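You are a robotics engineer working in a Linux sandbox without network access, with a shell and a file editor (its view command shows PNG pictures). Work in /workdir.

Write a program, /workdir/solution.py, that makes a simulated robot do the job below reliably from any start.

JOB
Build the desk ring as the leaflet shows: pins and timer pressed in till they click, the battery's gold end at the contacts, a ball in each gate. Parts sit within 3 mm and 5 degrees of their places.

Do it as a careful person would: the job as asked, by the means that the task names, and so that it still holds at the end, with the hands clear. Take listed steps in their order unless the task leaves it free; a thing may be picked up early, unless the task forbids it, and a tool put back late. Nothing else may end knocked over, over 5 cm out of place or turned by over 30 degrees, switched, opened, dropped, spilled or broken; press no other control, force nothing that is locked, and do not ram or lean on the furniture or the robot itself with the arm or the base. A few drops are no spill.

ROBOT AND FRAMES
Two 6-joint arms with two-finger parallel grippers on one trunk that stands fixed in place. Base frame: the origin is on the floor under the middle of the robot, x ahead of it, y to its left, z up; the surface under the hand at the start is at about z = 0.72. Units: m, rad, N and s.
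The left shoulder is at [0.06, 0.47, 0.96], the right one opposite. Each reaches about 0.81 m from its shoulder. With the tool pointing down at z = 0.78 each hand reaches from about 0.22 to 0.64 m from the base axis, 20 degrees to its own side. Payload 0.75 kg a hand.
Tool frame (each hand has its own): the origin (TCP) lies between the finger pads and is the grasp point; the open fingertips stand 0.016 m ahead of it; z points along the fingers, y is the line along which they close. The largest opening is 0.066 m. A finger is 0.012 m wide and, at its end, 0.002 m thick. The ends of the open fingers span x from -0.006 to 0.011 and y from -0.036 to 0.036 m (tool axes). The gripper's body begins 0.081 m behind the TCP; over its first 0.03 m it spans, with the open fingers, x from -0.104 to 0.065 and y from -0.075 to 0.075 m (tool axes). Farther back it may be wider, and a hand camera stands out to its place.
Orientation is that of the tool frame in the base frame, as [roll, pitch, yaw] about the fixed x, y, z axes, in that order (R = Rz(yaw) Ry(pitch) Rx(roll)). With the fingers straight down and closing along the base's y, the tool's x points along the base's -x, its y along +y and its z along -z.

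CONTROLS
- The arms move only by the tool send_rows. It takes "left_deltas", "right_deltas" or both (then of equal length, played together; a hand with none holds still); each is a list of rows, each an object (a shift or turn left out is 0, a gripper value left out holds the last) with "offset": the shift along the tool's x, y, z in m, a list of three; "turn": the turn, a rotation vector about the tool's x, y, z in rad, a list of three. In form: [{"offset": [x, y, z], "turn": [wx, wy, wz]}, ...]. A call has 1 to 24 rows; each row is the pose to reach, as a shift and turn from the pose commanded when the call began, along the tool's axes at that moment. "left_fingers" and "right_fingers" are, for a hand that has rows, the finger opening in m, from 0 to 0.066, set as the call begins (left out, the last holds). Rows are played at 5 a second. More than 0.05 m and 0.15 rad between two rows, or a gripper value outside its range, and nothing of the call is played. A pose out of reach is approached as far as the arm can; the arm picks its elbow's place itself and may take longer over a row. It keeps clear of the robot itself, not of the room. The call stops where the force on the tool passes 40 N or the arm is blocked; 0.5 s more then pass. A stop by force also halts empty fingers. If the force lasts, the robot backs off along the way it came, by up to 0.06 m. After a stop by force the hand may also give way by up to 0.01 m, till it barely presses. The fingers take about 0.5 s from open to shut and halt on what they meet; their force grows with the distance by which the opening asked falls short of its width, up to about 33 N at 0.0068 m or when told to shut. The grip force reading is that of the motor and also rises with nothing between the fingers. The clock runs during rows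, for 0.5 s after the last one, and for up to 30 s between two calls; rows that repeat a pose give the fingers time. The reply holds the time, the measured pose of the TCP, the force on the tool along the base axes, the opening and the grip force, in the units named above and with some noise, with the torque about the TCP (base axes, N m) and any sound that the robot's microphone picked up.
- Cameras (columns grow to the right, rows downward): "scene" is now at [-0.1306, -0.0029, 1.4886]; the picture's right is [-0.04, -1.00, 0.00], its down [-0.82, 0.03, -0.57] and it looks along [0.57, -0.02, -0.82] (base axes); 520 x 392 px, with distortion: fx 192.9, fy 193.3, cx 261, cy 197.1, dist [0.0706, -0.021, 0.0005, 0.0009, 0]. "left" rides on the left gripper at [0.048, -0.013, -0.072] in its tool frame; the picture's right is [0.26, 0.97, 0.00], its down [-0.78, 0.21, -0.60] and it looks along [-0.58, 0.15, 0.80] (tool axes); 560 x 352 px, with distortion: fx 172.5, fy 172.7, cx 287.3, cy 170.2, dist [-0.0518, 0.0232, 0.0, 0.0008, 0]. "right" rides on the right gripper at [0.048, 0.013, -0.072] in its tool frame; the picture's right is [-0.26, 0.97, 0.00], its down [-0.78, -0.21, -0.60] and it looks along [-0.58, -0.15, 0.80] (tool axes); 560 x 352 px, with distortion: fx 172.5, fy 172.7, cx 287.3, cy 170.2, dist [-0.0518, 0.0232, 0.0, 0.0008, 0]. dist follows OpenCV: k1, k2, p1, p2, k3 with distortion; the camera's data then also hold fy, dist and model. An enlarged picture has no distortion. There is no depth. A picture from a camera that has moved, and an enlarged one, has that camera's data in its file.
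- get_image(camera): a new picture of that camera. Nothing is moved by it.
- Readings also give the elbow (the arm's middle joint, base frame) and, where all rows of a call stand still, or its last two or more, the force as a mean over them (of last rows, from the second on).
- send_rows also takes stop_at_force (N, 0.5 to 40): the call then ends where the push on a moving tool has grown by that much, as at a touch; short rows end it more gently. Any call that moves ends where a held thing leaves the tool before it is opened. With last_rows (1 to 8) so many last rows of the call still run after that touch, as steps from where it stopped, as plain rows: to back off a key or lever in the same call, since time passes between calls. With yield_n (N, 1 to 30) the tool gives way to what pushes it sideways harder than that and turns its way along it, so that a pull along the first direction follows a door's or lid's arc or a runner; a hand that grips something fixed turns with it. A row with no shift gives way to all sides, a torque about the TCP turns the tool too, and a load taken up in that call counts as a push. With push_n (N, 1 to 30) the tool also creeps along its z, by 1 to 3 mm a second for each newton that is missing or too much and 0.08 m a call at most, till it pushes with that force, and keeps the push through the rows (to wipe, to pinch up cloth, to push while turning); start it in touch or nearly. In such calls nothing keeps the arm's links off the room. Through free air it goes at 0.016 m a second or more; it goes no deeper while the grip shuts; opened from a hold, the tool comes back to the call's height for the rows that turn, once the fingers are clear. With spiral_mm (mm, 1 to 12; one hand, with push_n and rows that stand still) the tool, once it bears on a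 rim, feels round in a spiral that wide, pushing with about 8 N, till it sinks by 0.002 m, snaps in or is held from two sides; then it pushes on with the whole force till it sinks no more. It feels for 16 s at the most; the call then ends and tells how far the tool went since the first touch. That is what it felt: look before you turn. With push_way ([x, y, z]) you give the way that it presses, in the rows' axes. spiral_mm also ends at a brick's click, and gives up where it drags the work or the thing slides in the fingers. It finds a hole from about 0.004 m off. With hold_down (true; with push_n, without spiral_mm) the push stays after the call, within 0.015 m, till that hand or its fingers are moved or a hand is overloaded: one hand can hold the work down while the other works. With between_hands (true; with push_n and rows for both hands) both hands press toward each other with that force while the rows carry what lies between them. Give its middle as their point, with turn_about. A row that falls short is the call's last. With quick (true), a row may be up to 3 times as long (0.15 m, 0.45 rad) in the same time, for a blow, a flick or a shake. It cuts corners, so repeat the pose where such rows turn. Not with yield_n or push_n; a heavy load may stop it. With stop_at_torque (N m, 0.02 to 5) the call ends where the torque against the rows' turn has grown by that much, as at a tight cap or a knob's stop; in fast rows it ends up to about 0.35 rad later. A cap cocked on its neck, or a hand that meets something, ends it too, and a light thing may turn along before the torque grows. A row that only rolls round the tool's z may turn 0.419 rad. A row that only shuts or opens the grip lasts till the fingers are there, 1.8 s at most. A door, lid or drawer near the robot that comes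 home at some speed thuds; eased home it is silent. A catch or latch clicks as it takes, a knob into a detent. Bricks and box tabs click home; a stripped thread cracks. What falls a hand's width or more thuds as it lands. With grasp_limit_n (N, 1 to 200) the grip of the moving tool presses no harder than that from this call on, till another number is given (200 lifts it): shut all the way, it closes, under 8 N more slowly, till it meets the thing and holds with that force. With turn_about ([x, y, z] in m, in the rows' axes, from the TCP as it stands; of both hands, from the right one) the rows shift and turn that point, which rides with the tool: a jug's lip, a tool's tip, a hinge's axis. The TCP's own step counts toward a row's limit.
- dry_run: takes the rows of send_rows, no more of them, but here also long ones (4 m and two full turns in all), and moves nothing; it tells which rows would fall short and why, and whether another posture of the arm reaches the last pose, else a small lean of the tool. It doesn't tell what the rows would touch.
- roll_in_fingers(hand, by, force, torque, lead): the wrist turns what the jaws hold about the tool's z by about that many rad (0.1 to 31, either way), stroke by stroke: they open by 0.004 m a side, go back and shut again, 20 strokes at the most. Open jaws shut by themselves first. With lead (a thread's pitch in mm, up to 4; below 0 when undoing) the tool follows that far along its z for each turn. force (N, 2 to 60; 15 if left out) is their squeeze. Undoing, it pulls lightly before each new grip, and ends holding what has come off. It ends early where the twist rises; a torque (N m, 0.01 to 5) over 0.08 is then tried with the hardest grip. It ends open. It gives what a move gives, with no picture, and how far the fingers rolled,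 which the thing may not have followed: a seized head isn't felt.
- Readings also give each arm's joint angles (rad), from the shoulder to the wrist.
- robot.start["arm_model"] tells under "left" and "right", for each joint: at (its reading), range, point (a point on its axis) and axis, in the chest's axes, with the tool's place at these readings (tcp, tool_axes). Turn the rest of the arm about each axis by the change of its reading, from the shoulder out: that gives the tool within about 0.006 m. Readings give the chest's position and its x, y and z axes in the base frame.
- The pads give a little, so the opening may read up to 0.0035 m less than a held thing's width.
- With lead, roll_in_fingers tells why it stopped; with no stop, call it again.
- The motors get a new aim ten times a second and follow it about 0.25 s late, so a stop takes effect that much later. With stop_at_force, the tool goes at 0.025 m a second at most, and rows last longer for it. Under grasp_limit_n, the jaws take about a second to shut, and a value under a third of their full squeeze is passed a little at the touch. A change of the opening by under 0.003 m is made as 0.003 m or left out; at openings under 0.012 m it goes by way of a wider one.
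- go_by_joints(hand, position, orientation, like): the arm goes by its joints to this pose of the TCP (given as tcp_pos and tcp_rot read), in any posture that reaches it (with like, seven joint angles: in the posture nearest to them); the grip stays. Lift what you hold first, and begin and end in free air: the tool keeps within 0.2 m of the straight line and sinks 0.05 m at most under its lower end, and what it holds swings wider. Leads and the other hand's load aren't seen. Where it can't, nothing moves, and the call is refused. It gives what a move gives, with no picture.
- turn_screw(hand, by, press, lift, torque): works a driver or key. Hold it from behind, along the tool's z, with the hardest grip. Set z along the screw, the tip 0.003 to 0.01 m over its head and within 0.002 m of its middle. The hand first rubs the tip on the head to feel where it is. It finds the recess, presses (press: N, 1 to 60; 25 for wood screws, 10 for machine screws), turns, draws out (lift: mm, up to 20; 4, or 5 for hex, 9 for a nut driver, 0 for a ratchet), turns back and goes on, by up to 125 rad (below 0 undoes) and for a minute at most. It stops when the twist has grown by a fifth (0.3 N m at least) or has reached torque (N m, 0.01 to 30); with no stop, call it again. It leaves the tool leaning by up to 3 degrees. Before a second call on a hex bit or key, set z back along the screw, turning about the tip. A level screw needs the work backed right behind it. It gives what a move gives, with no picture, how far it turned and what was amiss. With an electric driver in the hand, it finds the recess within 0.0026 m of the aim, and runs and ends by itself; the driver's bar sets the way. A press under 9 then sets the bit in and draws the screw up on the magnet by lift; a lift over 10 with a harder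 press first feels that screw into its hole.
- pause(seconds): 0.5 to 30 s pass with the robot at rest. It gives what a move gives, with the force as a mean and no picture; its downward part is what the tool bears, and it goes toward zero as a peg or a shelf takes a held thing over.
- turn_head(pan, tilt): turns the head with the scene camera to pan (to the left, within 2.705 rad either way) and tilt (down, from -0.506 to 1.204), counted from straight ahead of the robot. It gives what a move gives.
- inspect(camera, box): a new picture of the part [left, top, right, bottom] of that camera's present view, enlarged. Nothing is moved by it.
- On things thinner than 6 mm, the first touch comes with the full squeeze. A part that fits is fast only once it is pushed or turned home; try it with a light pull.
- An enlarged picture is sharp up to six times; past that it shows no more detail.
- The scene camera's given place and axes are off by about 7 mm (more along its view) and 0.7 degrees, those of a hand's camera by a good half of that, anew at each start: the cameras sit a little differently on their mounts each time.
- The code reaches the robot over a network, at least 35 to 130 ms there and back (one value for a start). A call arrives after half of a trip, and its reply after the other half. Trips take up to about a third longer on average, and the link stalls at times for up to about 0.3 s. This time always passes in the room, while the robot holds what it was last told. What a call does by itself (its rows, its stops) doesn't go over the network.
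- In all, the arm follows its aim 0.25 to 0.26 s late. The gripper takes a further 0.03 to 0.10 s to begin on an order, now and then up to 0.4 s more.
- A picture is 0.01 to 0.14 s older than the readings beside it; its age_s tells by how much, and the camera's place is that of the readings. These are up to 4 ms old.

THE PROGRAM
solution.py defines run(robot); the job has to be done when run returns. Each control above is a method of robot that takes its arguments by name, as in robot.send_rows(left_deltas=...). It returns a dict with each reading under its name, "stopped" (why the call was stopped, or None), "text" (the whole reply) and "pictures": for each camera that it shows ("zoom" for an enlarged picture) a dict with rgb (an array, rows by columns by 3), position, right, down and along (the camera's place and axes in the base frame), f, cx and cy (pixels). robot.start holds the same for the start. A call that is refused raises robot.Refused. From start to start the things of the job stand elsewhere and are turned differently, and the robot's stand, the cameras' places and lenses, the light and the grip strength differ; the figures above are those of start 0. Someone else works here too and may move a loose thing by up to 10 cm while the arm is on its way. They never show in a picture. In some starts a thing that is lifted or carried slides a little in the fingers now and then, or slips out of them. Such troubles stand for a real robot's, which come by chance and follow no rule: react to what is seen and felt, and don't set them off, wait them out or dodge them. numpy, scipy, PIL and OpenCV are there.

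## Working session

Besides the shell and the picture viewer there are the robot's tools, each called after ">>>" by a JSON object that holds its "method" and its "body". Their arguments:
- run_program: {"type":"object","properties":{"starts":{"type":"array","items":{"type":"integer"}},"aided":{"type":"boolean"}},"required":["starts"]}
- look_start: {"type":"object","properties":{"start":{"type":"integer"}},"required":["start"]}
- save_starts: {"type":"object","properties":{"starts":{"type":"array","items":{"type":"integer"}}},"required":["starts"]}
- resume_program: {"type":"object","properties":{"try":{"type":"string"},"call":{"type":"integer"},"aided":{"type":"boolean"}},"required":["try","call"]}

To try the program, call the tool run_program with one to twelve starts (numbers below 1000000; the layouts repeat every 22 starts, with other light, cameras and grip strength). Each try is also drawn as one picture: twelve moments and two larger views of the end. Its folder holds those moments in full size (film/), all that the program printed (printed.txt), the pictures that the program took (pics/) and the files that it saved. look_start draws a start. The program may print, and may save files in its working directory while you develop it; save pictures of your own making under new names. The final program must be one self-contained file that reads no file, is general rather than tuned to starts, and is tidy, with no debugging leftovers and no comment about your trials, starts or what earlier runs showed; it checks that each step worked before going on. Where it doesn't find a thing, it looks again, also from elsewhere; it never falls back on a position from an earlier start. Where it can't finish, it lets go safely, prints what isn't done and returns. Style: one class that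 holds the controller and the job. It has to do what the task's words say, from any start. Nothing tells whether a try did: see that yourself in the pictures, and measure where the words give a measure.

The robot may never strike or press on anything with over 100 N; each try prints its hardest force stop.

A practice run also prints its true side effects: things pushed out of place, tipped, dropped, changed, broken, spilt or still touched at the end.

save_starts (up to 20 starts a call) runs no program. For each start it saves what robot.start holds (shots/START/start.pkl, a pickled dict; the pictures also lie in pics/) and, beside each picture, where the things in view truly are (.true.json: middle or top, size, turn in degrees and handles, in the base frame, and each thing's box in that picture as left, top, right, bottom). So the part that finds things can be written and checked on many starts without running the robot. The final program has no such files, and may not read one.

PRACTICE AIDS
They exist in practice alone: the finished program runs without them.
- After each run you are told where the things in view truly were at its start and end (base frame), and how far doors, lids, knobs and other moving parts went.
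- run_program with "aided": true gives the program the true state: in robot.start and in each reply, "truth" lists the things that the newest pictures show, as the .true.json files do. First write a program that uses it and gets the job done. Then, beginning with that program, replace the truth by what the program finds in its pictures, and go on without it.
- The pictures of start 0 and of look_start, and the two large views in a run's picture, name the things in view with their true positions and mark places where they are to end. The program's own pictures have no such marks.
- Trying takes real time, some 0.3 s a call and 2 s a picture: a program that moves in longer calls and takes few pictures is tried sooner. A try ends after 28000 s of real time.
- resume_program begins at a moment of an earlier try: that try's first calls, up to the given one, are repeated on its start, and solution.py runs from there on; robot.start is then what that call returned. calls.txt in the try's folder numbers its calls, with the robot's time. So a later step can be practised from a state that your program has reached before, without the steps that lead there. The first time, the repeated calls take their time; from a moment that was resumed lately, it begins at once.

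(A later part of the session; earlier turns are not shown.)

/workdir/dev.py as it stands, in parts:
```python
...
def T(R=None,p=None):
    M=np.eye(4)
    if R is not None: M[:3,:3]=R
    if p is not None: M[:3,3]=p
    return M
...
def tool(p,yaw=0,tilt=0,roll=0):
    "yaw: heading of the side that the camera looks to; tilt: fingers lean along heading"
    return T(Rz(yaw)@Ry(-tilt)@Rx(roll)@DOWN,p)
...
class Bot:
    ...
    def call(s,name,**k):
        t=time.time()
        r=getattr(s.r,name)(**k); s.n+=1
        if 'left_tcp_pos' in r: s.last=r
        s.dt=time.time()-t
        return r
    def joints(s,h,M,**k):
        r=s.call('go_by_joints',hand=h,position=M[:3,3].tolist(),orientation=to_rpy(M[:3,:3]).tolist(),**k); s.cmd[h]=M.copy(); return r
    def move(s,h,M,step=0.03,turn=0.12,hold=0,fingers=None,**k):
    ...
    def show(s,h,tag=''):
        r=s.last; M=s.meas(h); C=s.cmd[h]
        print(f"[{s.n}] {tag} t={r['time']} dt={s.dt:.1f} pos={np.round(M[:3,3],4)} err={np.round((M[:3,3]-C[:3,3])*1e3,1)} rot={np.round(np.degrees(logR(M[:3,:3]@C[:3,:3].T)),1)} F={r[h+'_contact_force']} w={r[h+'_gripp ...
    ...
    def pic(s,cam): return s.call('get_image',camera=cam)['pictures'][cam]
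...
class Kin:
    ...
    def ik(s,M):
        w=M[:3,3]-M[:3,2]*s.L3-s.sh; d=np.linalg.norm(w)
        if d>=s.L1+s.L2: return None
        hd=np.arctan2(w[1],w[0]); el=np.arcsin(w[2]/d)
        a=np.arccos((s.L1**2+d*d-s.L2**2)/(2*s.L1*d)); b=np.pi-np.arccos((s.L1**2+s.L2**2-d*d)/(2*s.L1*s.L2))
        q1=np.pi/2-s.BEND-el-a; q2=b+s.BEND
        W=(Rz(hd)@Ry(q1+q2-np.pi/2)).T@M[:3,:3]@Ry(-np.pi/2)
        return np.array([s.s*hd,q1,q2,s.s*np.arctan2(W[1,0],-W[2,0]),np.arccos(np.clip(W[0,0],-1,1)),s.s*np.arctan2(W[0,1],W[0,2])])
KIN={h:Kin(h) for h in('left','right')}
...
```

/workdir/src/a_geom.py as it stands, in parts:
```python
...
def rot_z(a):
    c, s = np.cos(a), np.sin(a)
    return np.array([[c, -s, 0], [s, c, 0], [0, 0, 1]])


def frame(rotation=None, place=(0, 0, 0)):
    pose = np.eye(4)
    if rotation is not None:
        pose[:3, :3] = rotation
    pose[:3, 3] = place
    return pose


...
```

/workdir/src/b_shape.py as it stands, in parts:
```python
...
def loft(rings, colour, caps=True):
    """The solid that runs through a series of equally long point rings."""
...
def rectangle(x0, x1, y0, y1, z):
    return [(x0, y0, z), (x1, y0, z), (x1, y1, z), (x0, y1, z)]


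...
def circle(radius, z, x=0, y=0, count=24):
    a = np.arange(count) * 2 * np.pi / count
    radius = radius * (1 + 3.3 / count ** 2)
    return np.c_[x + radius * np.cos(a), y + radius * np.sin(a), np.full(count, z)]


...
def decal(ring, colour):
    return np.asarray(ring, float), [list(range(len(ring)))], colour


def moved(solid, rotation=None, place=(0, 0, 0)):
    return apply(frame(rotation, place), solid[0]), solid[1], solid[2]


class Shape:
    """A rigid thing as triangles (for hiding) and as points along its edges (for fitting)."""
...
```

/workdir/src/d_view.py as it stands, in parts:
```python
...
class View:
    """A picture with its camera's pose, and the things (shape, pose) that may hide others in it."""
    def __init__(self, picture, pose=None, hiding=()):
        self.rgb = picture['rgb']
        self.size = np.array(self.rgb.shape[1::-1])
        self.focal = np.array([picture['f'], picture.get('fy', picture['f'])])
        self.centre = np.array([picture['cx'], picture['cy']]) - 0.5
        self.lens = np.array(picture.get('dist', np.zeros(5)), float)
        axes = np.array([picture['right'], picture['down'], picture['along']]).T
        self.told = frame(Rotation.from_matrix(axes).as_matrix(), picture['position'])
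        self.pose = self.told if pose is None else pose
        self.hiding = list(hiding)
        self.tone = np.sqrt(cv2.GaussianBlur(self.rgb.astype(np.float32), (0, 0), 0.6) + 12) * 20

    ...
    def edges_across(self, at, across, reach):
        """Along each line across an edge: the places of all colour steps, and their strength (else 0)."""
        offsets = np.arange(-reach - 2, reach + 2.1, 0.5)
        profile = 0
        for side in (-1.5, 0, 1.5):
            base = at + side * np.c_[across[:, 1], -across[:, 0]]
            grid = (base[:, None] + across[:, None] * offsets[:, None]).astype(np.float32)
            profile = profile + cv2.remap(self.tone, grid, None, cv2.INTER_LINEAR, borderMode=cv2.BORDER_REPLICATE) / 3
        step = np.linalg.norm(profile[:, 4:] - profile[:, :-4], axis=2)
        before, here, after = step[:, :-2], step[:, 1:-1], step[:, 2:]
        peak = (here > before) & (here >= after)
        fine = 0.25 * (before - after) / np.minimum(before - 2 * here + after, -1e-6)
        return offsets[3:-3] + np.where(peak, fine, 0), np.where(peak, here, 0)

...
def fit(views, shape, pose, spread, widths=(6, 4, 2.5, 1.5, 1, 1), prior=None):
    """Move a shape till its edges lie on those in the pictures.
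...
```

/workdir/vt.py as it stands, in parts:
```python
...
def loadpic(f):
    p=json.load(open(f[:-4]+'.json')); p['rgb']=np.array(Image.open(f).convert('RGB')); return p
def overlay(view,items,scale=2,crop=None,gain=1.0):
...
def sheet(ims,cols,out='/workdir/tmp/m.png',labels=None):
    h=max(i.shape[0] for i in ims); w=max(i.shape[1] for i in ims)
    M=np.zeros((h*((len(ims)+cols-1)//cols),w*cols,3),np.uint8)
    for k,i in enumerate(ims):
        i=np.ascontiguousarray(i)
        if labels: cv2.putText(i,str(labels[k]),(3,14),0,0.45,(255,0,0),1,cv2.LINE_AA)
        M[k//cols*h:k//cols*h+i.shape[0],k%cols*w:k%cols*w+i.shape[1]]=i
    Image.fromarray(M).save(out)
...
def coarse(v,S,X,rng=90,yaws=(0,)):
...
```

View /workdir/tmp/m.png

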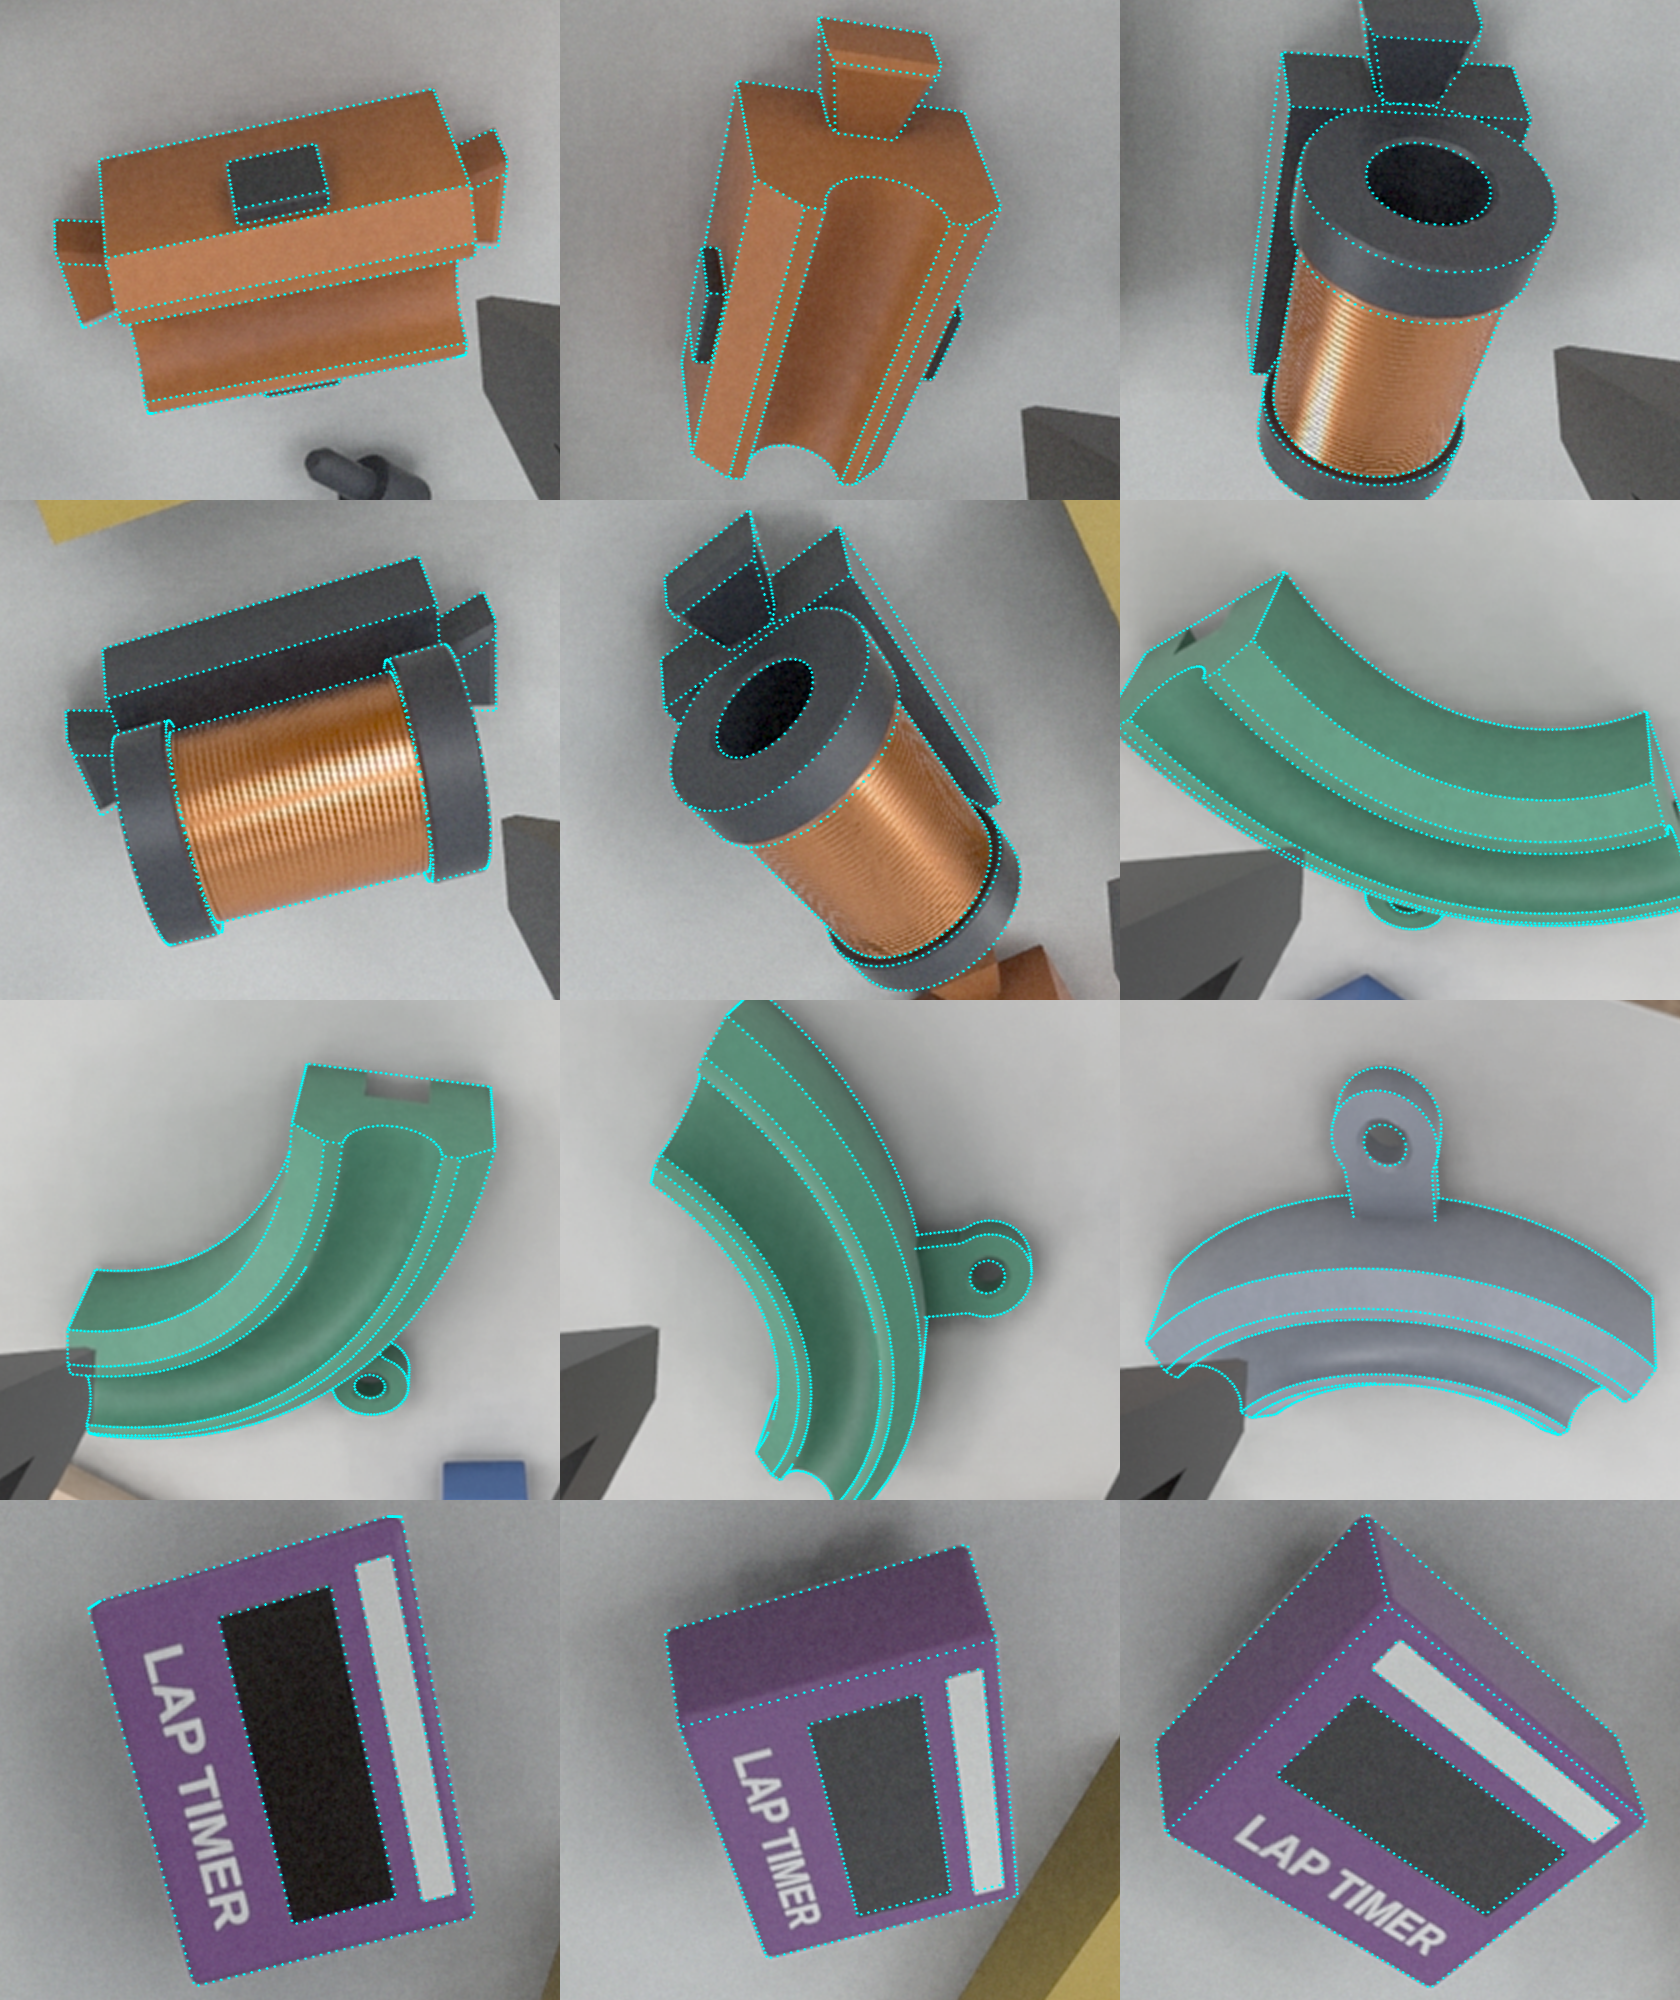

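```bash
cd /workdir; cat > solution.py <<'E'
import sys; sys.path.insert(0,'/workdir')
from dev import *
import pickle
np.set_printoptions(precision=4,suppress=True,linewidth=160)
def run(robot):
    b=Bot(robot); log=[]; rng=np.random.default_rng(1)
    B=[t for t in robot.start['truth'] if t['name']=='ring board'][0]; c=np.array(B['centre'])
    def rec(h,tag,pic=True,zoom=None):
        p=b.pic(h) if pic else None
        z=b.call('inspect',camera=h,box=zoom)['pictures']['zoom'] if zoom else None
        log.append(dict(h=h,tag=tag,cmd=b.cmd[h].copy(),r={k:v for k,v in b.last.items() if k not in('pictures','text')},pic=p,zoom=z,B=B))
    def ok(h,M):
        q=KIN[h].ik(M)
        return q is not None and (q>Kin.LO+.1).all() and (q<Kin.HI-.1).all() and q[4]>0.35 and q[2]>0.5
    park={'left':tool([0.3,0.55,1.05]),'right':tool([0.3,-0.55,1.05])}
    for h in park: b.joints(h,park[h])
    for h in park:
        b.joints(h,tool([0.5,park[h][1,3],1.15],0,1.2))
        for w in (0.066,0.045,0.03,0.016,0.0,0.066):
            b.move(h,b.cmd[h],fingers=w,hold=4); rec(h,'fing',True,[190,100,390,226])
        b.joints(h,tool([0.40,c[1]-KIN[h].s*0.15,0.95]))
        n=0
        while n<14:
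            yaw=rng.uniform(-2.6,2.6); M=tool(c+[rng.uniform(-.1,.1),rng.uniform(-.12,.12),rng.uniform(.09,.17)],yaw,rng.uniform(-.3,.6))
            e=(M@np.r_[0.02,0,0,1])[:3]+M[:3,2]*(M[2,3]-.73)
            if not ok(h,M) or np.abs(e-c)[:2].max()>0.08 or M[0,3]>c[0]+.06: continue
            try: b.joints(h,M)
            except robot.Refused as e: print(e); continue
            n+=1; rec(h,'board')
        # press
        M=tool(c+[-0.06,-KIN[h].s*0.07,0.06],KIN[h].s*0.6,0.15)
        b.joints(h,T(M[:3,:3],M[:3,3]+[0,0,.08])); b.move(h,M,fingers=0.02,hold=2); rec(h,'press')
        for dz in (0.02,0.035,0.05,0.065,0.08,0.1,0.08,0.05,0.035,0.02,0):
            b.move(h,T(M[:3,:3],M[:3,3]-[0,0,dz]),step=0.005,hold=2); rec(h,'press'); b.show(h)
        b.move(h,T(M[:3,:3],M[:3,3]+[0,0,.1]),fingers=0.066)
        b.joints(h,park[h])
    pickle.dump(log,open('log.pkl','wb'))
E
```

```text
(no output)
```

>>> {"method": "run_program", "body": {"starts": [7,14,16], "aided": true}}

```text
start 7: the program ran to its end; ended at 163 s after 152 calls; force stops 4, the hardest at 40 N; side effects: none; picture: runs/009_start7/film.png
truly, at the start (base frame, m): ring board middle [0.445, 0.0, 0.732], turned -90.0 degrees; coil block middle [0.352, -0.457, 0.743], turned 67.0 degrees; gate block middle [0.568, -0.179, 0.735], turned 79.0 degrees; coil block middle [0.529, -0.274, 0.743], turned -166.0 degrees; gate block middle [0.515, -0.366, 0.735], turned 25.0 degrees; grey ring curve middle [0.294, 0.219, 0.734], turned 124.0 degrees; green ring curve middle [0.424, 0.258, 0.734], turned -89.0 degrees; grey ring curve middle [0.58, 0.246, 0.734], turned 66.0 degrees; green ring curve middle [0.481, 0.422, 0.734], turned 42.0 degrees; runner ball middle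 [0.305, -0.202, 0.748], turned -109.0 degrees; runner ball middle [0.346, -0.291, 0.748], turned -89.0 degrees; battery pack middle [0.274, 0.104, 0.729], turned 160.0 degrees; ring pin middle [0.416, -0.166, 0.728], turned -61.0 degrees; ring pin middle [0.37, -0.233, 0.74], turned -90.0 degrees; ring pin middle [0.413, -0.243, 0.728], turned 71.0 degrees; ring pin middle [0.443, -0.44, 0.728], turned 114.0 degrees
truly, at the end (base frame, m): ring board middle [0.444, 0.0, 0.732], turned -90.0 degrees; coil block middle [0.352, -0.457, 0.743], turned 67.0 degrees; gate block middle [0.568, -0.179, 0.735], turned 79.0 degrees; coil block middle [0.529, -0.274, 0.743], turned -166.0 degrees; gate block middle [0.515, -0.366, 0.735], turned 25.0 degrees; grey ring curve middle [0.294, 0.219, 0.734], turned 124.0 degrees; green ring curve middle [0.424, 0.258, 0.734], turned -89.0 degrees; grey ring curve middle [0.58, 0.246, 0.734], turned 66.0 degrees; green ring curve middle [0.481, 0.422, 0.734], turned 42.0 degrees; runner ball middle [0.305, -0.202, 0.748], turned -109.0 degrees; runner ball middle [0.346, -0.291, 0.748], turned -89.0 degrees; battery pack middle [0.274, 0.104, 0.729], turned 160.0 degrees; ring pin middle [0.416, -0.166, 0.728], turned -61.0 degrees; ring pin middle [0.37, -0.233, 0.74], turned -90.0 degrees; ring pin middle [0.413, -0.243, 0.728], turned 71.0 degrees; ring pin middle [0.443, -0.44, 0.728], turned 114.0 degrees
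-2.1, 17.9] w=0.0195 g=0.0 stop=None pics=[]
[69]  t=70.3 dt=1.3 pos=[0.391  0.063  0.7506] err=[ 6.  -7.   8.6] rot=[-1.3 -1.3 -0.4] F=[4.2, -4.5, 6.9] w=0.0198 g=0.1 stop=None pics=[]
[71]  t=72.1 dt=1.0 pos=[0.3846 0.0708 0.7506] err=[-0.4  0.8 -6.4] rot=[ 0.4  0.1 -0.2] F=[1.9, -3.8, -0.2] w=0.0199 g=0.0 stop=None pics=[]
[73]  t=74.0 dt=1.0 pos=[0.3827 0.0733 0.7605] err=[ -2.3   3.3 -11.5] rot=[ 1.   0.6 -0.1] F=[2.9, -2.7, -2.6] w=0.0199 g=0.1 stop=None pics=[]
[75]  t=76.0 dt=1.4 pos=[0.3822 0.0742 0.779 ] err=[ -2.8   4.2 -13. ] rot=[1.1 0.7 0. ] F=[1.8, -1.8, -2.0] w=0.0199 g=0.1 stop=None pics=[]
[130]  t=137.3 dt=1.0 pos=[ 0.3829 -0.0703  0.77  ] err=[-2.1 -0.3 -2. ] rot=[-0.3  0.3  0.1] F=[0.9, 0.9, 1.5] w=0.02 g=0.1 stop=None pics=[]
[132]  t=139.0 dt=1.0 pos=[ 0.3825 -0.0707  0.7544] err=[-2.5 -0.7 -2.6] rot=[-0.4  0.4  0. ] F=[-0.5, 0.6, 1.3] w=0.02 g=0.1 stop=None pics=[]
[134]  t=140.9 dt=1.4 pos=[ 0.3846 -0.0686  0.7513] err=[-0.4  1.4  9.3] rot=[ 0.2 -0.1 -0. ] F=[-5.1, -5.9, 17.2] w=0.0202 g=0.5 stop=None pics=[]
[136]  t=142.7 dt=1.0 pos=[ 0.3885 -0.0641  0.7511] err=[ 3.5  5.9 24.1] rot=[ 1.4 -1.1  0. ] F=[-9.6, -9.9, 27.9] w=0.0203 g=0.6 stop=None pics=[]
[138]  t=144.4 dt=1.1 pos=[ 0.3925 -0.059   0.7516] err=[0. 0. 0.] rot=[0. 0. 0.] F=[0.1, 0.1, 4.0] w=0.0199 g=0.2 stop=stopped in row 5 (right hand): the force on the tool passed its limit at 40 N (the readings are from after the stop); the commanded pose is now the measured one pics=[]
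[140]  t=147.7 dt=1.1 pos=[ 0.3997 -0.0505  0.7517] err=[0. 0. 0.] rot=[0. 0. 0.] F=[2.0, 2.4, 2.0] w=0.02 g=0.1 stop=stopped in row 13 (right hand): the force on the tool passed its limit at 40 N (the readings are from after the stop); the commanded pose is now the measured one pics=[]
[142]  t=150.9 dt=1.3 pos=[ 0.3991 -0.0511  0.7518] err=[14.1 18.9 39.8] rot=[ 4.3 -3.6  0.7] F=[4.0, 3.4, 20.8] w=0.0198 g=0.1 stop=None pics=[]
[144]  t=153.2 dt=1.2 pos=[ 0.3905 -0.0628  0.7513] err=[5.5 7.2 9.3] rot=[ 1.5 -1.3  0.4] F=[4.6, 6.2, 7.7] w=0.0199 g=0.1 stop=None pics=[]
[146]  t=155.0 dt=1.1 pos=[ 0.385  -0.0695  0.7513] err=[ 0.   0.5 -5.7] rot=[-0.2  0.1  0.1] F=[3.9, 4.9, 0.0] w=0.02 g=0.0 stop=None pics=[]
[148]  t=156.9 dt=1.1 pos=[ 0.3827 -0.0724  0.7602] err=[ -2.3  -2.4 -11.8] rot=[-0.9  0.7 -0. ] F=[3.4, 3.1, -2.3] w=0.02 g=0.1 stop=None pics=[]
[150]  t=159.0 dt=1.3 pos=[ 0.3822 -0.0733  0.7786] err=[ -2.8  -3.3 -13.4] rot=[-0.9  0.8 -0. ] F=[1.8, 3.3, -2.1] w=0.02 g=0.0 stop=None pics=[]

start 14: the program ran to its end; ended at 145 s after 152 calls; force stops 4, the hardest at 43 N; side effects: none; picture: runs/009_start14/film.png
truly, at the start (base frame, m): ring board middle [0.456, 0.013, 0.732], turned -88.0 degrees; coil block middle [0.702, -0.246, 0.743], turned -8.0 degrees; gate block middle [0.457, -0.183, 0.735], turned -53.0 degrees; coil block middle [0.456, -0.445, 0.743], turned 123.0 degrees; gate block middle [0.495, -0.303, 0.735], turned -124.0 degrees; grey ring curve middle [0.326, 0.247, 0.734], turned -88.0 degrees; green ring curve middle [0.431, 0.241, 0.734], turned -99.0 degrees; grey ring curve middle [0.547, 0.24, 0.734], turned -92.0 degrees; green ring curve middle [0.521, 0.409, 0.734], turned -72.0 degrees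; runner ball middle [0.287, -0.126, 0.728], turned 97.0 degrees; battery pack middle [0.313, 0.396, 0.729], turned 78.0 degrees; ring pin middle [0.337, -0.14, 0.728], turned 133.0 degrees; ring pin middle [0.37, -0.233, 0.74], turned -90.0 degrees; ring pin middle [0.37, -0.281, 0.74], turned -90.0 degrees; ring pin middle [0.419, -0.259, 0.728], turned 161.0 degrees; lap timer middle [0.276, -0.351, 0.736], turned -136.0 degrees
truly, at the end (base frame, m): ring board middle [0.456, 0.014, 0.732], turned -88.0 degrees; coil block middle [0.702, -0.246, 0.743], turned -8.0 degrees; gate block middle [0.457, -0.183, 0.735], turned -53.0 degrees; coil block middle [0.456, -0.445, 0.743], turned 123.0 degrees; gate block middle [0.495, -0.303, 0.735], turned -124.0 degrees; grey ring curve middle [0.326, 0.247, 0.734], turned -88.0 degrees; green ring curve middle [0.431, 0.241, 0.734], turned -99.0 degrees; grey ring curve middle [0.547, 0.24, 0.734], turned -92.0 degrees; green ring curve middle [0.521, 0.409, 0.734], turned -72.0 degrees; runner ball middle [0.287, -0.126, 0.728], turned 97.0 degrees; runner ball middle [0.283, -0.211, 0.728], turned 95.0 degrees; battery pack middle [0.313, 0.396, 0.729], turned 78.0 degrees; ring pin middle [0.337, -0.14, 0.728], turned 133.0 degrees; ring pin middle [0.37, -0.233, 0.74], turned -90.0 degrees; ring pin middle [0.37, -0.281, 0.74], turned -90.0 degrees; ring pin middle [0.419, -0.259, 0.728], turned 161.0 degrees
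-3.1 -0.1] F=[-2.9, 4.1, 26.5] w=0.02 g=0.4 stop=None pics=[]
[69]  t=63.6 dt=1.3 pos=[0.4013 0.0775 0.7505] err=[ 5.3 -5.5  8.5] rot=[-1.1 -1.  -0.3] F=[3.3, -4.0, 6.3] w=0.02 g=0.0 stop=None pics=[]
[71]  t=65.4 dt=1.0 pos=[0.3961 0.0833 0.7502] err=[ 0.1  0.3 -6.8] rot=[ 0.5  0.3 -0.1] F=[3.2, -3.8, 0.6] w=0.02 g=0.0 stop=None pics=[]
[73]  t=67.2 dt=1.0 pos=[0.3937 0.086  0.7594] err=[ -2.3   3.  -12.6] rot=[1.1 0.9 0. ] F=[2.6, -4.1, -2.9] w=0.02 g=0.0 stop=None pics=[]
[75]  t=69.1 dt=1.3 pos=[0.3922 0.0872 0.7767] err=[ -3.8   4.2 -15.3] rot=[1.4 1.2 0.1] F=[0.3, 0.2, -3.0] w=0.02 g=0.2 stop=None pics=[]
[130]  t=120.9 dt=1.1 pos=[ 0.3952 -0.0596  0.7686] err=[-0.8 -2.6 -3.4] rot=[-0.6  0.3 -0.1] F=[0.1, 0.0, 0.5] w=0.02 g=0.0 stop=None pics=[]
[132]  t=122.9 dt=1.0 pos=[ 0.3947 -0.0598  0.7526] err=[-1.3 -2.8 -4.4] rot=[-0.6  0.4 -0. ] F=[-0.2, 0.4, 1.0] w=0.02 g=0.0 stop=None pics=[]
[134]  t=124.5 dt=1.3 pos=[ 0.3969 -0.057   0.7505] err=[0.9 0.  8.5] rot=[ 0.2 -0.3  0.1] F=[-4.7, -6.1, 16.4] w=0.0198 g=0.1 stop=None pics=[]
[136]  t=126.3 dt=1.0 pos=[ 0.4    -0.0532  0.7502] err=[ 4.   3.8 23.2] rot=[ 1.1 -1.   0.3] F=[-9.5, -12.1, 27.0] w=0.0195 g=0.1 stop=None pics=[]
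[138]  t=127.9 dt=1.0 pos=[ 0.4047 -0.0471  0.7504] err=[0. 0. 0.] rot=[0. 0. 0.] F=[2.2, 1.8, 3.0] w=0.02 g=0.1 stop=stopped in row 5 (right hand): the force on the tool passed its limit at 40 N (the readings are from after the stop); the commanded pose is now the measured one pics=[]
[140]  t=130.9 dt=1.0 pos=[ 0.4095 -0.0407  0.7503] err=[0. 0. 0.] rot=[0. 0. 0.] F=[-0.5, -0.3, 3.7] w=0.02 g=0.0 stop=stopped in row 13 (right hand): the force on the tool passed its limit at 40 N (the readings are from after the stop); the commanded pose is now the measured one pics=[]
[142]  t=133.7 dt=1.4 pos=[ 0.4098 -0.0413  0.7502] err=[13.8 15.7 38.2] rot=[ 3.9 -2.9 -0.3] F=[0.0, 1.9, 18.4] w=0.0203 g=0.9 stop=None pics=[]
[144]  t=135.9 dt=1.0 pos=[ 0.4025 -0.0506  0.7506] err=[6.5 6.4 8.6] rot=[ 1.2 -1.  -0.4] F=[4.6, 5.3, 7.3] w=0.02 g=0.7 stop=None pics=[]
[146]  t=137.5 dt=1.0 pos=[ 0.3968 -0.058   0.7505] err=[ 0.8 -1.  -6.5] rot=[-0.5  0.3 -0.3] F=[3.5, 3.7, 0.3] w=0.02 g=0.0 stop=None pics=[]
[148]  t=139.3 dt=1.0 pos=[ 0.3942 -0.0611  0.7588] err=[ -1.8  -4.1 -13.2] rot=[-1.2  1.  -0.1] F=[2.3, 3.0, -3.2] w=0.02 g=0.1 stop=None pics=[]
[150]  t=141.3 dt=1.2 pos=[ 0.3934 -0.0616  0.778 ] err=[ -2.6  -4.6 -14. ] rot=[-1.4  1.  -0.2] F=[1.3, 0.2, -3.0] w=0.02 g=0.1 stop=None pics=[]

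start 16: the program ran to its end; ended at 150 s after 152 calls; force stops 4, the hardest at 40 N; side effects: none; picture: runs/009_start16/film.png
truly, at the start (base frame, m): ring board middle [0.495, 0.0, 0.732], turned -90.0 degrees; coil block middle [0.544, -0.285, 0.743], turned -12.0 degrees; gate block middle [0.545, -0.199, 0.735], turned -148.0 degrees; coil block middle [0.657, -0.28, 0.743], turned 161.0 degrees; gate block middle [0.513, -0.389, 0.735], turned -154.0 degrees; grey ring curve middle [0.468, 0.218, 0.734], turned -60.0 degrees; green ring curve middle [0.394, 0.364, 0.734], turned -180.0 degrees; grey ring curve middle [0.59, 0.22, 0.734], turned 92.0 degrees; green ring curve middle [0.638, 0.388, 0.734], turned -43.0 degrees; runner ball middle [0.326, -0.238, 0.728], turned -81.0 degrees; runner ball middle [0.378, -0.276, 0.748], turned -140.0 degrees; battery pack middle [0.407, 0.451, 0.729], turned 110.0 degrees; ring pin middle [0.42, -0.185, 0.74], turned -90.0 degrees; ring pin middle [0.42, -0.233, 0.74], turned -90.0 degrees; ring pin middle [0.42, -0.281, 0.74], turned -90.0 degrees; ring pin middle [0.376, -0.471, 0.728], turned -55.0 degrees
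truly, at the end (base frame, m): ring board middle [0.494, 0.0, 0.732], turned -90.0 degrees; coil block middle [0.544, -0.285, 0.743], turned -12.0 degrees; gate block middle [0.545, -0.199, 0.735], turned -148.0 degrees; coil block middle [0.657, -0.28, 0.743], turned 161.0 degrees; gate block middle [0.513, -0.389, 0.735], turned -154.0 degrees; grey ring curve middle [0.468, 0.218, 0.734], turned -60.0 degrees; green ring curve middle [0.394, 0.364, 0.734], turned -180.0 degrees; grey ring curve middle [0.59, 0.22, 0.734], turned 92.0 degrees; green ring curve middle [0.638, 0.388, 0.734], turned -43.0 degrees; runner ball middle [0.326, -0.238, 0.728], turned -81.0 degrees; runner ball middle [0.378, -0.276, 0.748], turned -140.0 degrees; battery pack middle [0.407, 0.451, 0.729], turned 110.0 degrees; ring pin middle [0.42, -0.185, 0.74], turned -90.0 degrees; ring pin middle [0.42, -0.233, 0.74], turned -90.0 degrees; ring pin middle [0.42, -0.281, 0.74], turned -90.0 degrees; ring pin middle [0.376, -0.471, 0.728], turned -55.0 degrees
95 g=0.1 stop=None pics=[]
[69]  t=69.0 dt=1.3 pos=[0.4413 0.0645 0.7516] err=[ 6.3 -5.5  9.6] rot=[-1.  -1.3 -0.2] F=[6.0, -5.6, 5.9] w=0.0199 g=0.1 stop=None pics=[]
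[71]  t=70.8 dt=1.1 pos=[0.4357 0.0702 0.7513] err=[ 0.7  0.2 -5.7] rot=[ 0.4  0.2 -0.1] F=[4.1, -5.6, -0.1] w=0.0199 g=0.2 stop=None pics=[]
[73]  t=72.6 dt=0.9 pos=[0.4335 0.0727 0.7588] err=[ -1.5   2.7 -13.2] rot=[1.1 0.8 0. ] F=[3.3, -3.7, -2.9] w=0.0199 g=0.0 stop=None pics=[]
[75]  t=74.4 dt=1.2 pos=[0.4326 0.0734 0.7786] err=[ -2.4   3.4 -13.4] rot=[1.2 0.9 0.1] F=[3.8, -3.3, -1.7] w=0.0199 g=0.1 stop=None pics=[]
[130]  t=125.3 dt=1.0 pos=[ 0.4319 -0.0709  0.7671] err=[-3.1 -0.9 -4.9] rot=[-0.2  0.5  0.2] F=[-0.9, -0.4, 1.7] w=0.0203 g=0.1 stop=None pics=[]
[132]  t=127.1 dt=1.0 pos=[ 0.4319 -0.0711  0.7527] err=[-3.1 -1.1 -4.3] rot=[-0.3  0.6  0.2] F=[0.0, 0.8, 1.1] w=0.0203 g=0.1 stop=None pics=[]
[134]  t=128.7 dt=1.3 pos=[ 0.4342 -0.0689  0.7516] err=[-0.8  1.1  9.6] rot=[ 0.4 -0.   0.3] F=[-5.7, -5.7, 15.9] w=0.0199 g=0.0 stop=None pics=[]
[136]  t=130.6 dt=1.0 pos=[ 0.4384 -0.0646  0.7517] err=[ 3.4  5.4 24.7] rot=[ 1.5 -1.1  0. ] F=[-10.3, -9.9, 27.4] w=0.0203 g=0.6 stop=None pics=[]
[138]  t=132.3 dt=1.0 pos=[ 0.4437 -0.06    0.7521] err=[0. 0. 0.] rot=[0. 0. 0.] F=[-1.0, -0.6, 2.6] w=0.0203 g=0.1 stop=stopped in row 6 (right hand): the force on the tool passed its limit at 40 N (the readings are from after the stop); the commanded pose is now the measured one pics=[]
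[140]  t=135.6 dt=1.3 pos=[ 0.4507 -0.0523  0.7524] err=[0. 0. 0.] rot=[0. 0. 0.] F=[-2.1, -1.8, 0.9] w=0.0203 g=0.0 stop=stopped in row 14 (right hand): the force on the tool passed its limit at 40 N (the readings are from after the stop); the commanded pose is now the measured one pics=[]
[142]  t=138.6 dt=1.0 pos=[ 0.4508 -0.0524  0.7521] err=[15.8 17.6 40.1] rot=[ 3.8 -3.8  0.3] F=[2.7, 3.2, 20.4] w=0.0199 g=0.0 stop=None pics=[]
[144]  t=140.8 dt=1.0 pos=[ 0.4413 -0.0628  0.7521] err=[ 6.3  7.2 10.1] rot=[ 1.5 -1.4 -0.2] F=[4.1, 4.8, 6.0] w=0.0203 g=0.0 stop=None pics=[]
[146]  t=142.6 dt=1.0 pos=[ 0.4355 -0.0693  0.7519] err=[ 0.5  0.7 -5.1] rot=[-0.  -0.1 -0.3] F=[3.3, 4.2, 0.6] w=0.0203 g=0.0 stop=None pics=[]
[148]  t=144.2 dt=1.3 pos=[ 0.4322 -0.0732  0.7587] err=[ -2.8  -3.2 -13.3] rot=[-0.9  0.6 -0.2] F=[3.0, 2.5, -2.1] w=0.0203 g=0.0 stop=None pics=[]
[150]  t=146.2 dt=1.0 pos=[ 0.4312 -0.0744  0.7761] err=[ -3.8  -4.4 -15.9] rot=[-1.2  1.  -0.3] F=[0.5, 0.2, -2.2] w=0.0203 g=0.0 stop=None pics=[]
```

```bash
cd /workdir; ls -la --time-style=full-iso runs/009*/pics/000_left.png runs/0{09,10,11}*/{solution.py,log.pkl}
```

```text
-rw-r--r-- 1 agent agent 45169411 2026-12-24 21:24:10.531603474 +0000 runs/009_start14/log.pkl
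-rw-r--r-- 1 agent agent   278166 1970-01-01 00:00:00.000000000 +0000 runs/009_start14/pics/000_left.png
-rw-r--r-- 1 agent agent     2045 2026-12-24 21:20:49.663493707 +0000 runs/009_start14/solution.py
-rw-r--r-- 1 agent agent 45170647 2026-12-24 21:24:19.451603800 +0000 runs/009_start16/log.pkl
-rw-r--r-- 1 agent agent   277542 1970-01-01 00:00:00.000000000 +0000 runs/009_start16/pics/000_left.png
-rw-r--r-- 1 agent agent     2045 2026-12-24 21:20:49.554790883 +0000 runs/009_start16/solution.py
-rw-r--r-- 1 agent agent 45170455 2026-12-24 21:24:24.331603978 +0000 runs/009_start7/log.pkl
-rw-r--r-- 1 agent agent   274168 1970-01-01 00:00:00.000000000 +0000 runs/009_start7/pics/000_left.png
-rw-r--r-- 1 agent agent     2045 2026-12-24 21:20:45.655164196 +0000 runs/009_start7/solution.pyls: cannot access 'runs/010*/solution.py': No such file or directory
ls: cannot access 'runs/010*/log.pkl': No such file or directory
ls: cannot access 'runs/011*/solution.py': No such file or directory
ls: cannot access 'runs/011*/log.pkl': No such file or directory
```

```bash
cd /workdir; python3 - <<'E'
import re
s=open('src/d_view.py').read()
s=s.replace("self.tone = np.sqrt(cv2.GaussianBlur(self.rgb.astype(np.float32), (0, 0), 0.6) + 12) * 20","self.tone = cv2.GaussianBlur(self.rgb.astype(np.float32), (0, 0), 0.6)")
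s=s.replace("""        return offsets[3:-3] + np.where(peak, fine, 0), np.where(peak, here, 0)""","""        level = np.sqrt(profile[:, 3:-3].mean(2) + 12) / 10
        return offsets[3:-3] + np.where(peak, fine, 0), np.where(peak, here / level, 0)""")
open('src/d_view.py','w').write(s)
E
cat >> tmp/models0.py <<'E'
def board(P):
    S=P['S']
    o=[box(-S,S,-S,S,-P['th'],0,'wood')]
    rib=lambda c: loft([rectangle(-P['rx']+b,P['rx']-b,P['rc']-P['ry']+b,P['rc']+P['ry']-b,z) for z,b in((0,0),(P['rz0'],0),(P['rz'],P['rb']))],c)
    for k in range(4):
        o+=[moved(rib('orange' if k%2 else 'black'),rot_z(k*np.pi/2)),moved(decal(circle(P['hr'],.02,P['hc'],P['hc']),'black'),rot_z(k*np.pi/2))]
    z=P['sz']
    o+=[box(-P['sx'],P['sx'],P['s0'],P['s1'],0,z,'slate'),decal(rectangle(-P['wx'],P['wx'],P['w0'],P['w1'],z+.05),'white')]
    o+=[decal(rectangle(P['a0'],P['a1'],P['a2'],P['a3'],z+.05),'black'),decal(rectangle(P['c0'],P['c1'],P['c2'],P['c3'],z+.05),'black')]
    bx,b0,b1,bz=P['bx'],P['b0'],P['b1'],P['bz']
    o+=[loft([rectangle(-bx+i,bx-i,b0+i,b1-i,z) for i,z in((0,0),(0,bz),(P['bi0'],bz),(P['bi'],P['bz0']),(P['bi'],0))],'black',caps=False)]
    m=(b0+b1)/2
    o+=[box(bx,P['gx'],m+P['g0'],m+P['g1'],0,P['gz'],'gold'),box(bx,P['gx'],m-P['g1'],m-P['g0'],0,P['gz'],'gold')]
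    return o
E
cat > tmp/f2.py <<'E'
exec(open('/workdir/vt.py').read()); exec(open('/workdir/tmp/models0.py').read())
P=dict(S=122,th=12,rx=11,ry=5,rc=97,rz0=4,rz=6,rb=1.5,hr=4,hc=100.5,sx=18,s0=14,s1=50,sz=9,wx=16,w0=45,w1=49,a0=-10,a1=10,a2=39,a3=42,c0=-10,c1=3,c2=22,c3=25,bx=28,b0=-45,b1=-11,bz=10,bi0=1.5,bi=3.5,bz0=7,gx=36,g0=2,g1=10,gz=8)
R='runs/005_start0/pics/'
X0=frame(rot_z(-88*DEG),(0.513,-0.058,0.732)); S=Shape(board(P),2)
v=View(loadpic(R+'014_right.png'))
X=fit([v],S,coarse(v,S,X0,30),[.02]*3+[.05]*3,(10,8,6,4,3,2))[0]
v2=View(loadpic('runs/003_start0/pics/008_zoom.png'))
X2=fit([v2],S,coarse(v2,S,X0,30),[.02]*3+[.02]*3,(10,8,6,4,3,2))[0]
S=Shape(board(P),1)
sheet([overlay(View(loadpic(R+f)),[(S,X)],1.5,None,1.3) for f in ('014_right.png','015_zoom.png','016_zoom.png')]+[overlay(v2,[(Shape(board(P),3),X2)],2)[200:728,200:1040]],2)
E
python3 tmp/f2.py
```

```text
(no output)
```

View /workdir/tmp/m.png

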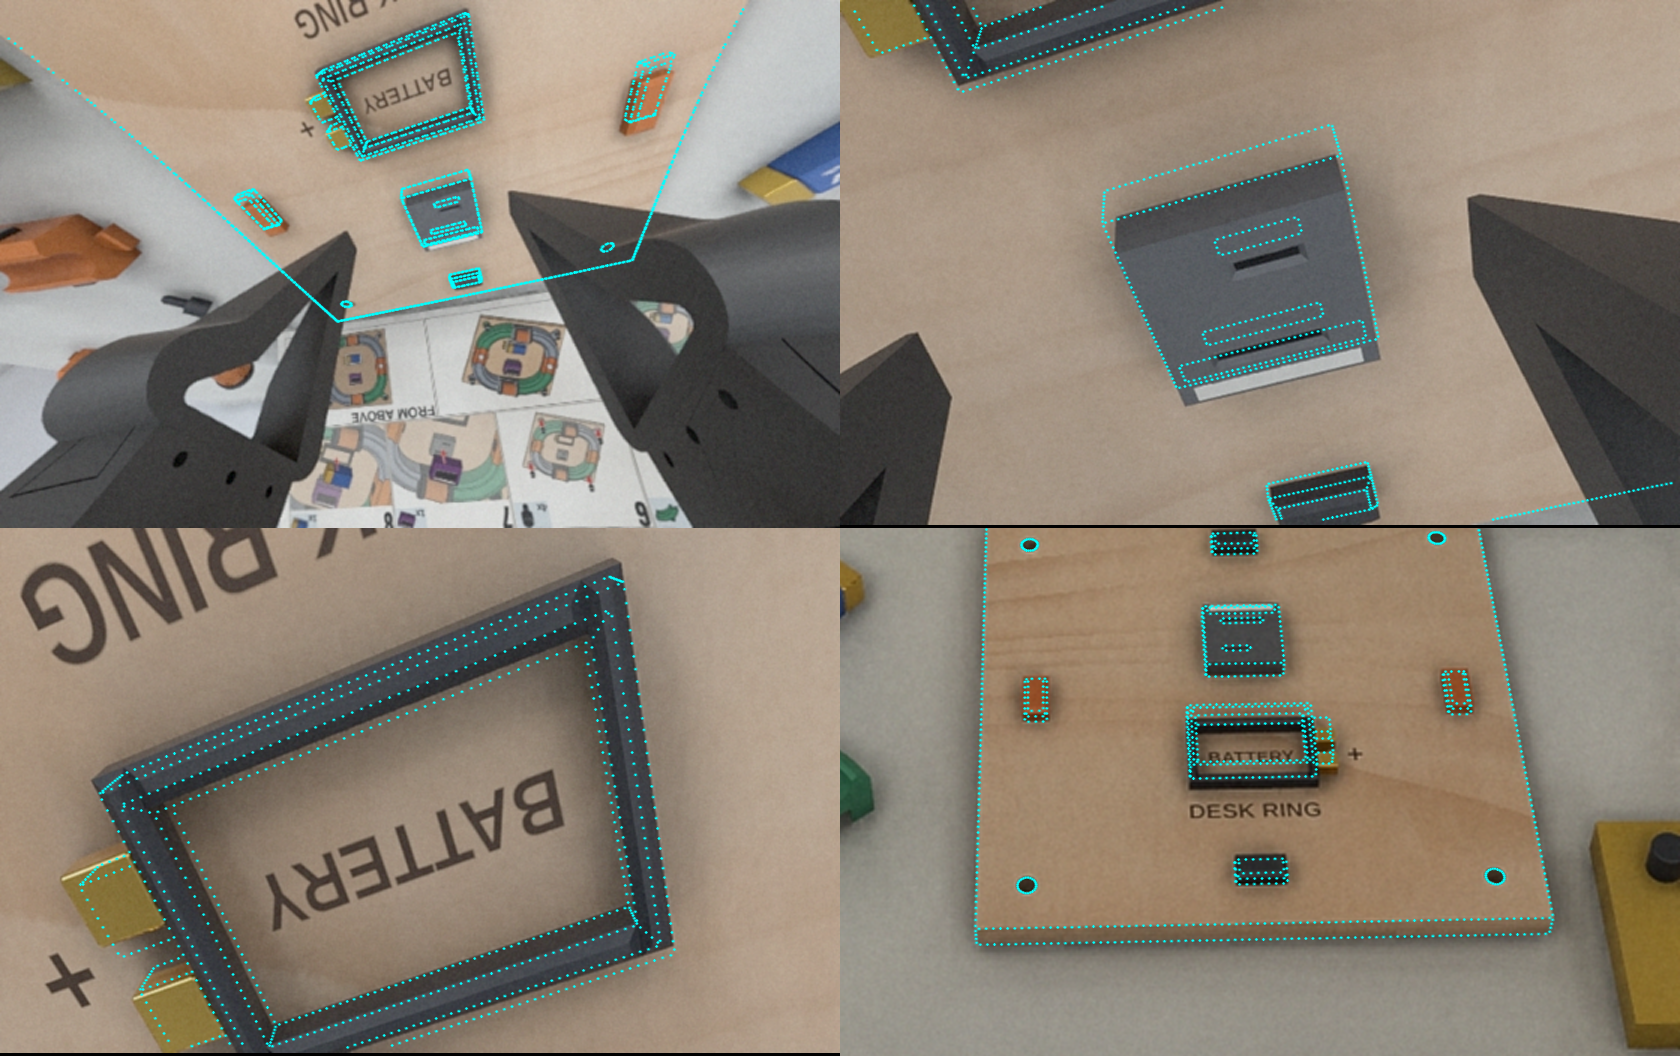

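```bash
cd /workdir; cat > tmp/f3.py <<'E'
exec(open('/workdir/vt.py').read())
L=pickle.load(open('runs/009_start7/log.pkl','rb'))
F=[l for l in L if l['tag']=='fing' and l['h']=='right']
print([l['r']['right_gripper_width'] for l in F])
ims=[]
for k in (0,2):
    v=View(F[k]['pic']); im=overlay(v,[],3,None,2.0)[330:]
    for x in range(0,560,20):
        cv2.line(im,(x*3+1,0),(x*3+1,8),(255,0,0)); cv2.putText(im,str(x),(x*3-8,20),0,0.35,(255,0,0))
    for y in range(120,352,20):
        cv2.line(im,(0,y*3+1-330),(8,y*3+1-330),(255,0,0)); cv2.putText(im,str(y),(10,y*3+4-330),0,0.35,(255,0,0))
    ims.append(im)
sheet(ims,1)
E
python3 tmp/f3.py
```

```text
[0.066, 0.045, 0.03, 0.016, 0.0, 0.066]
```

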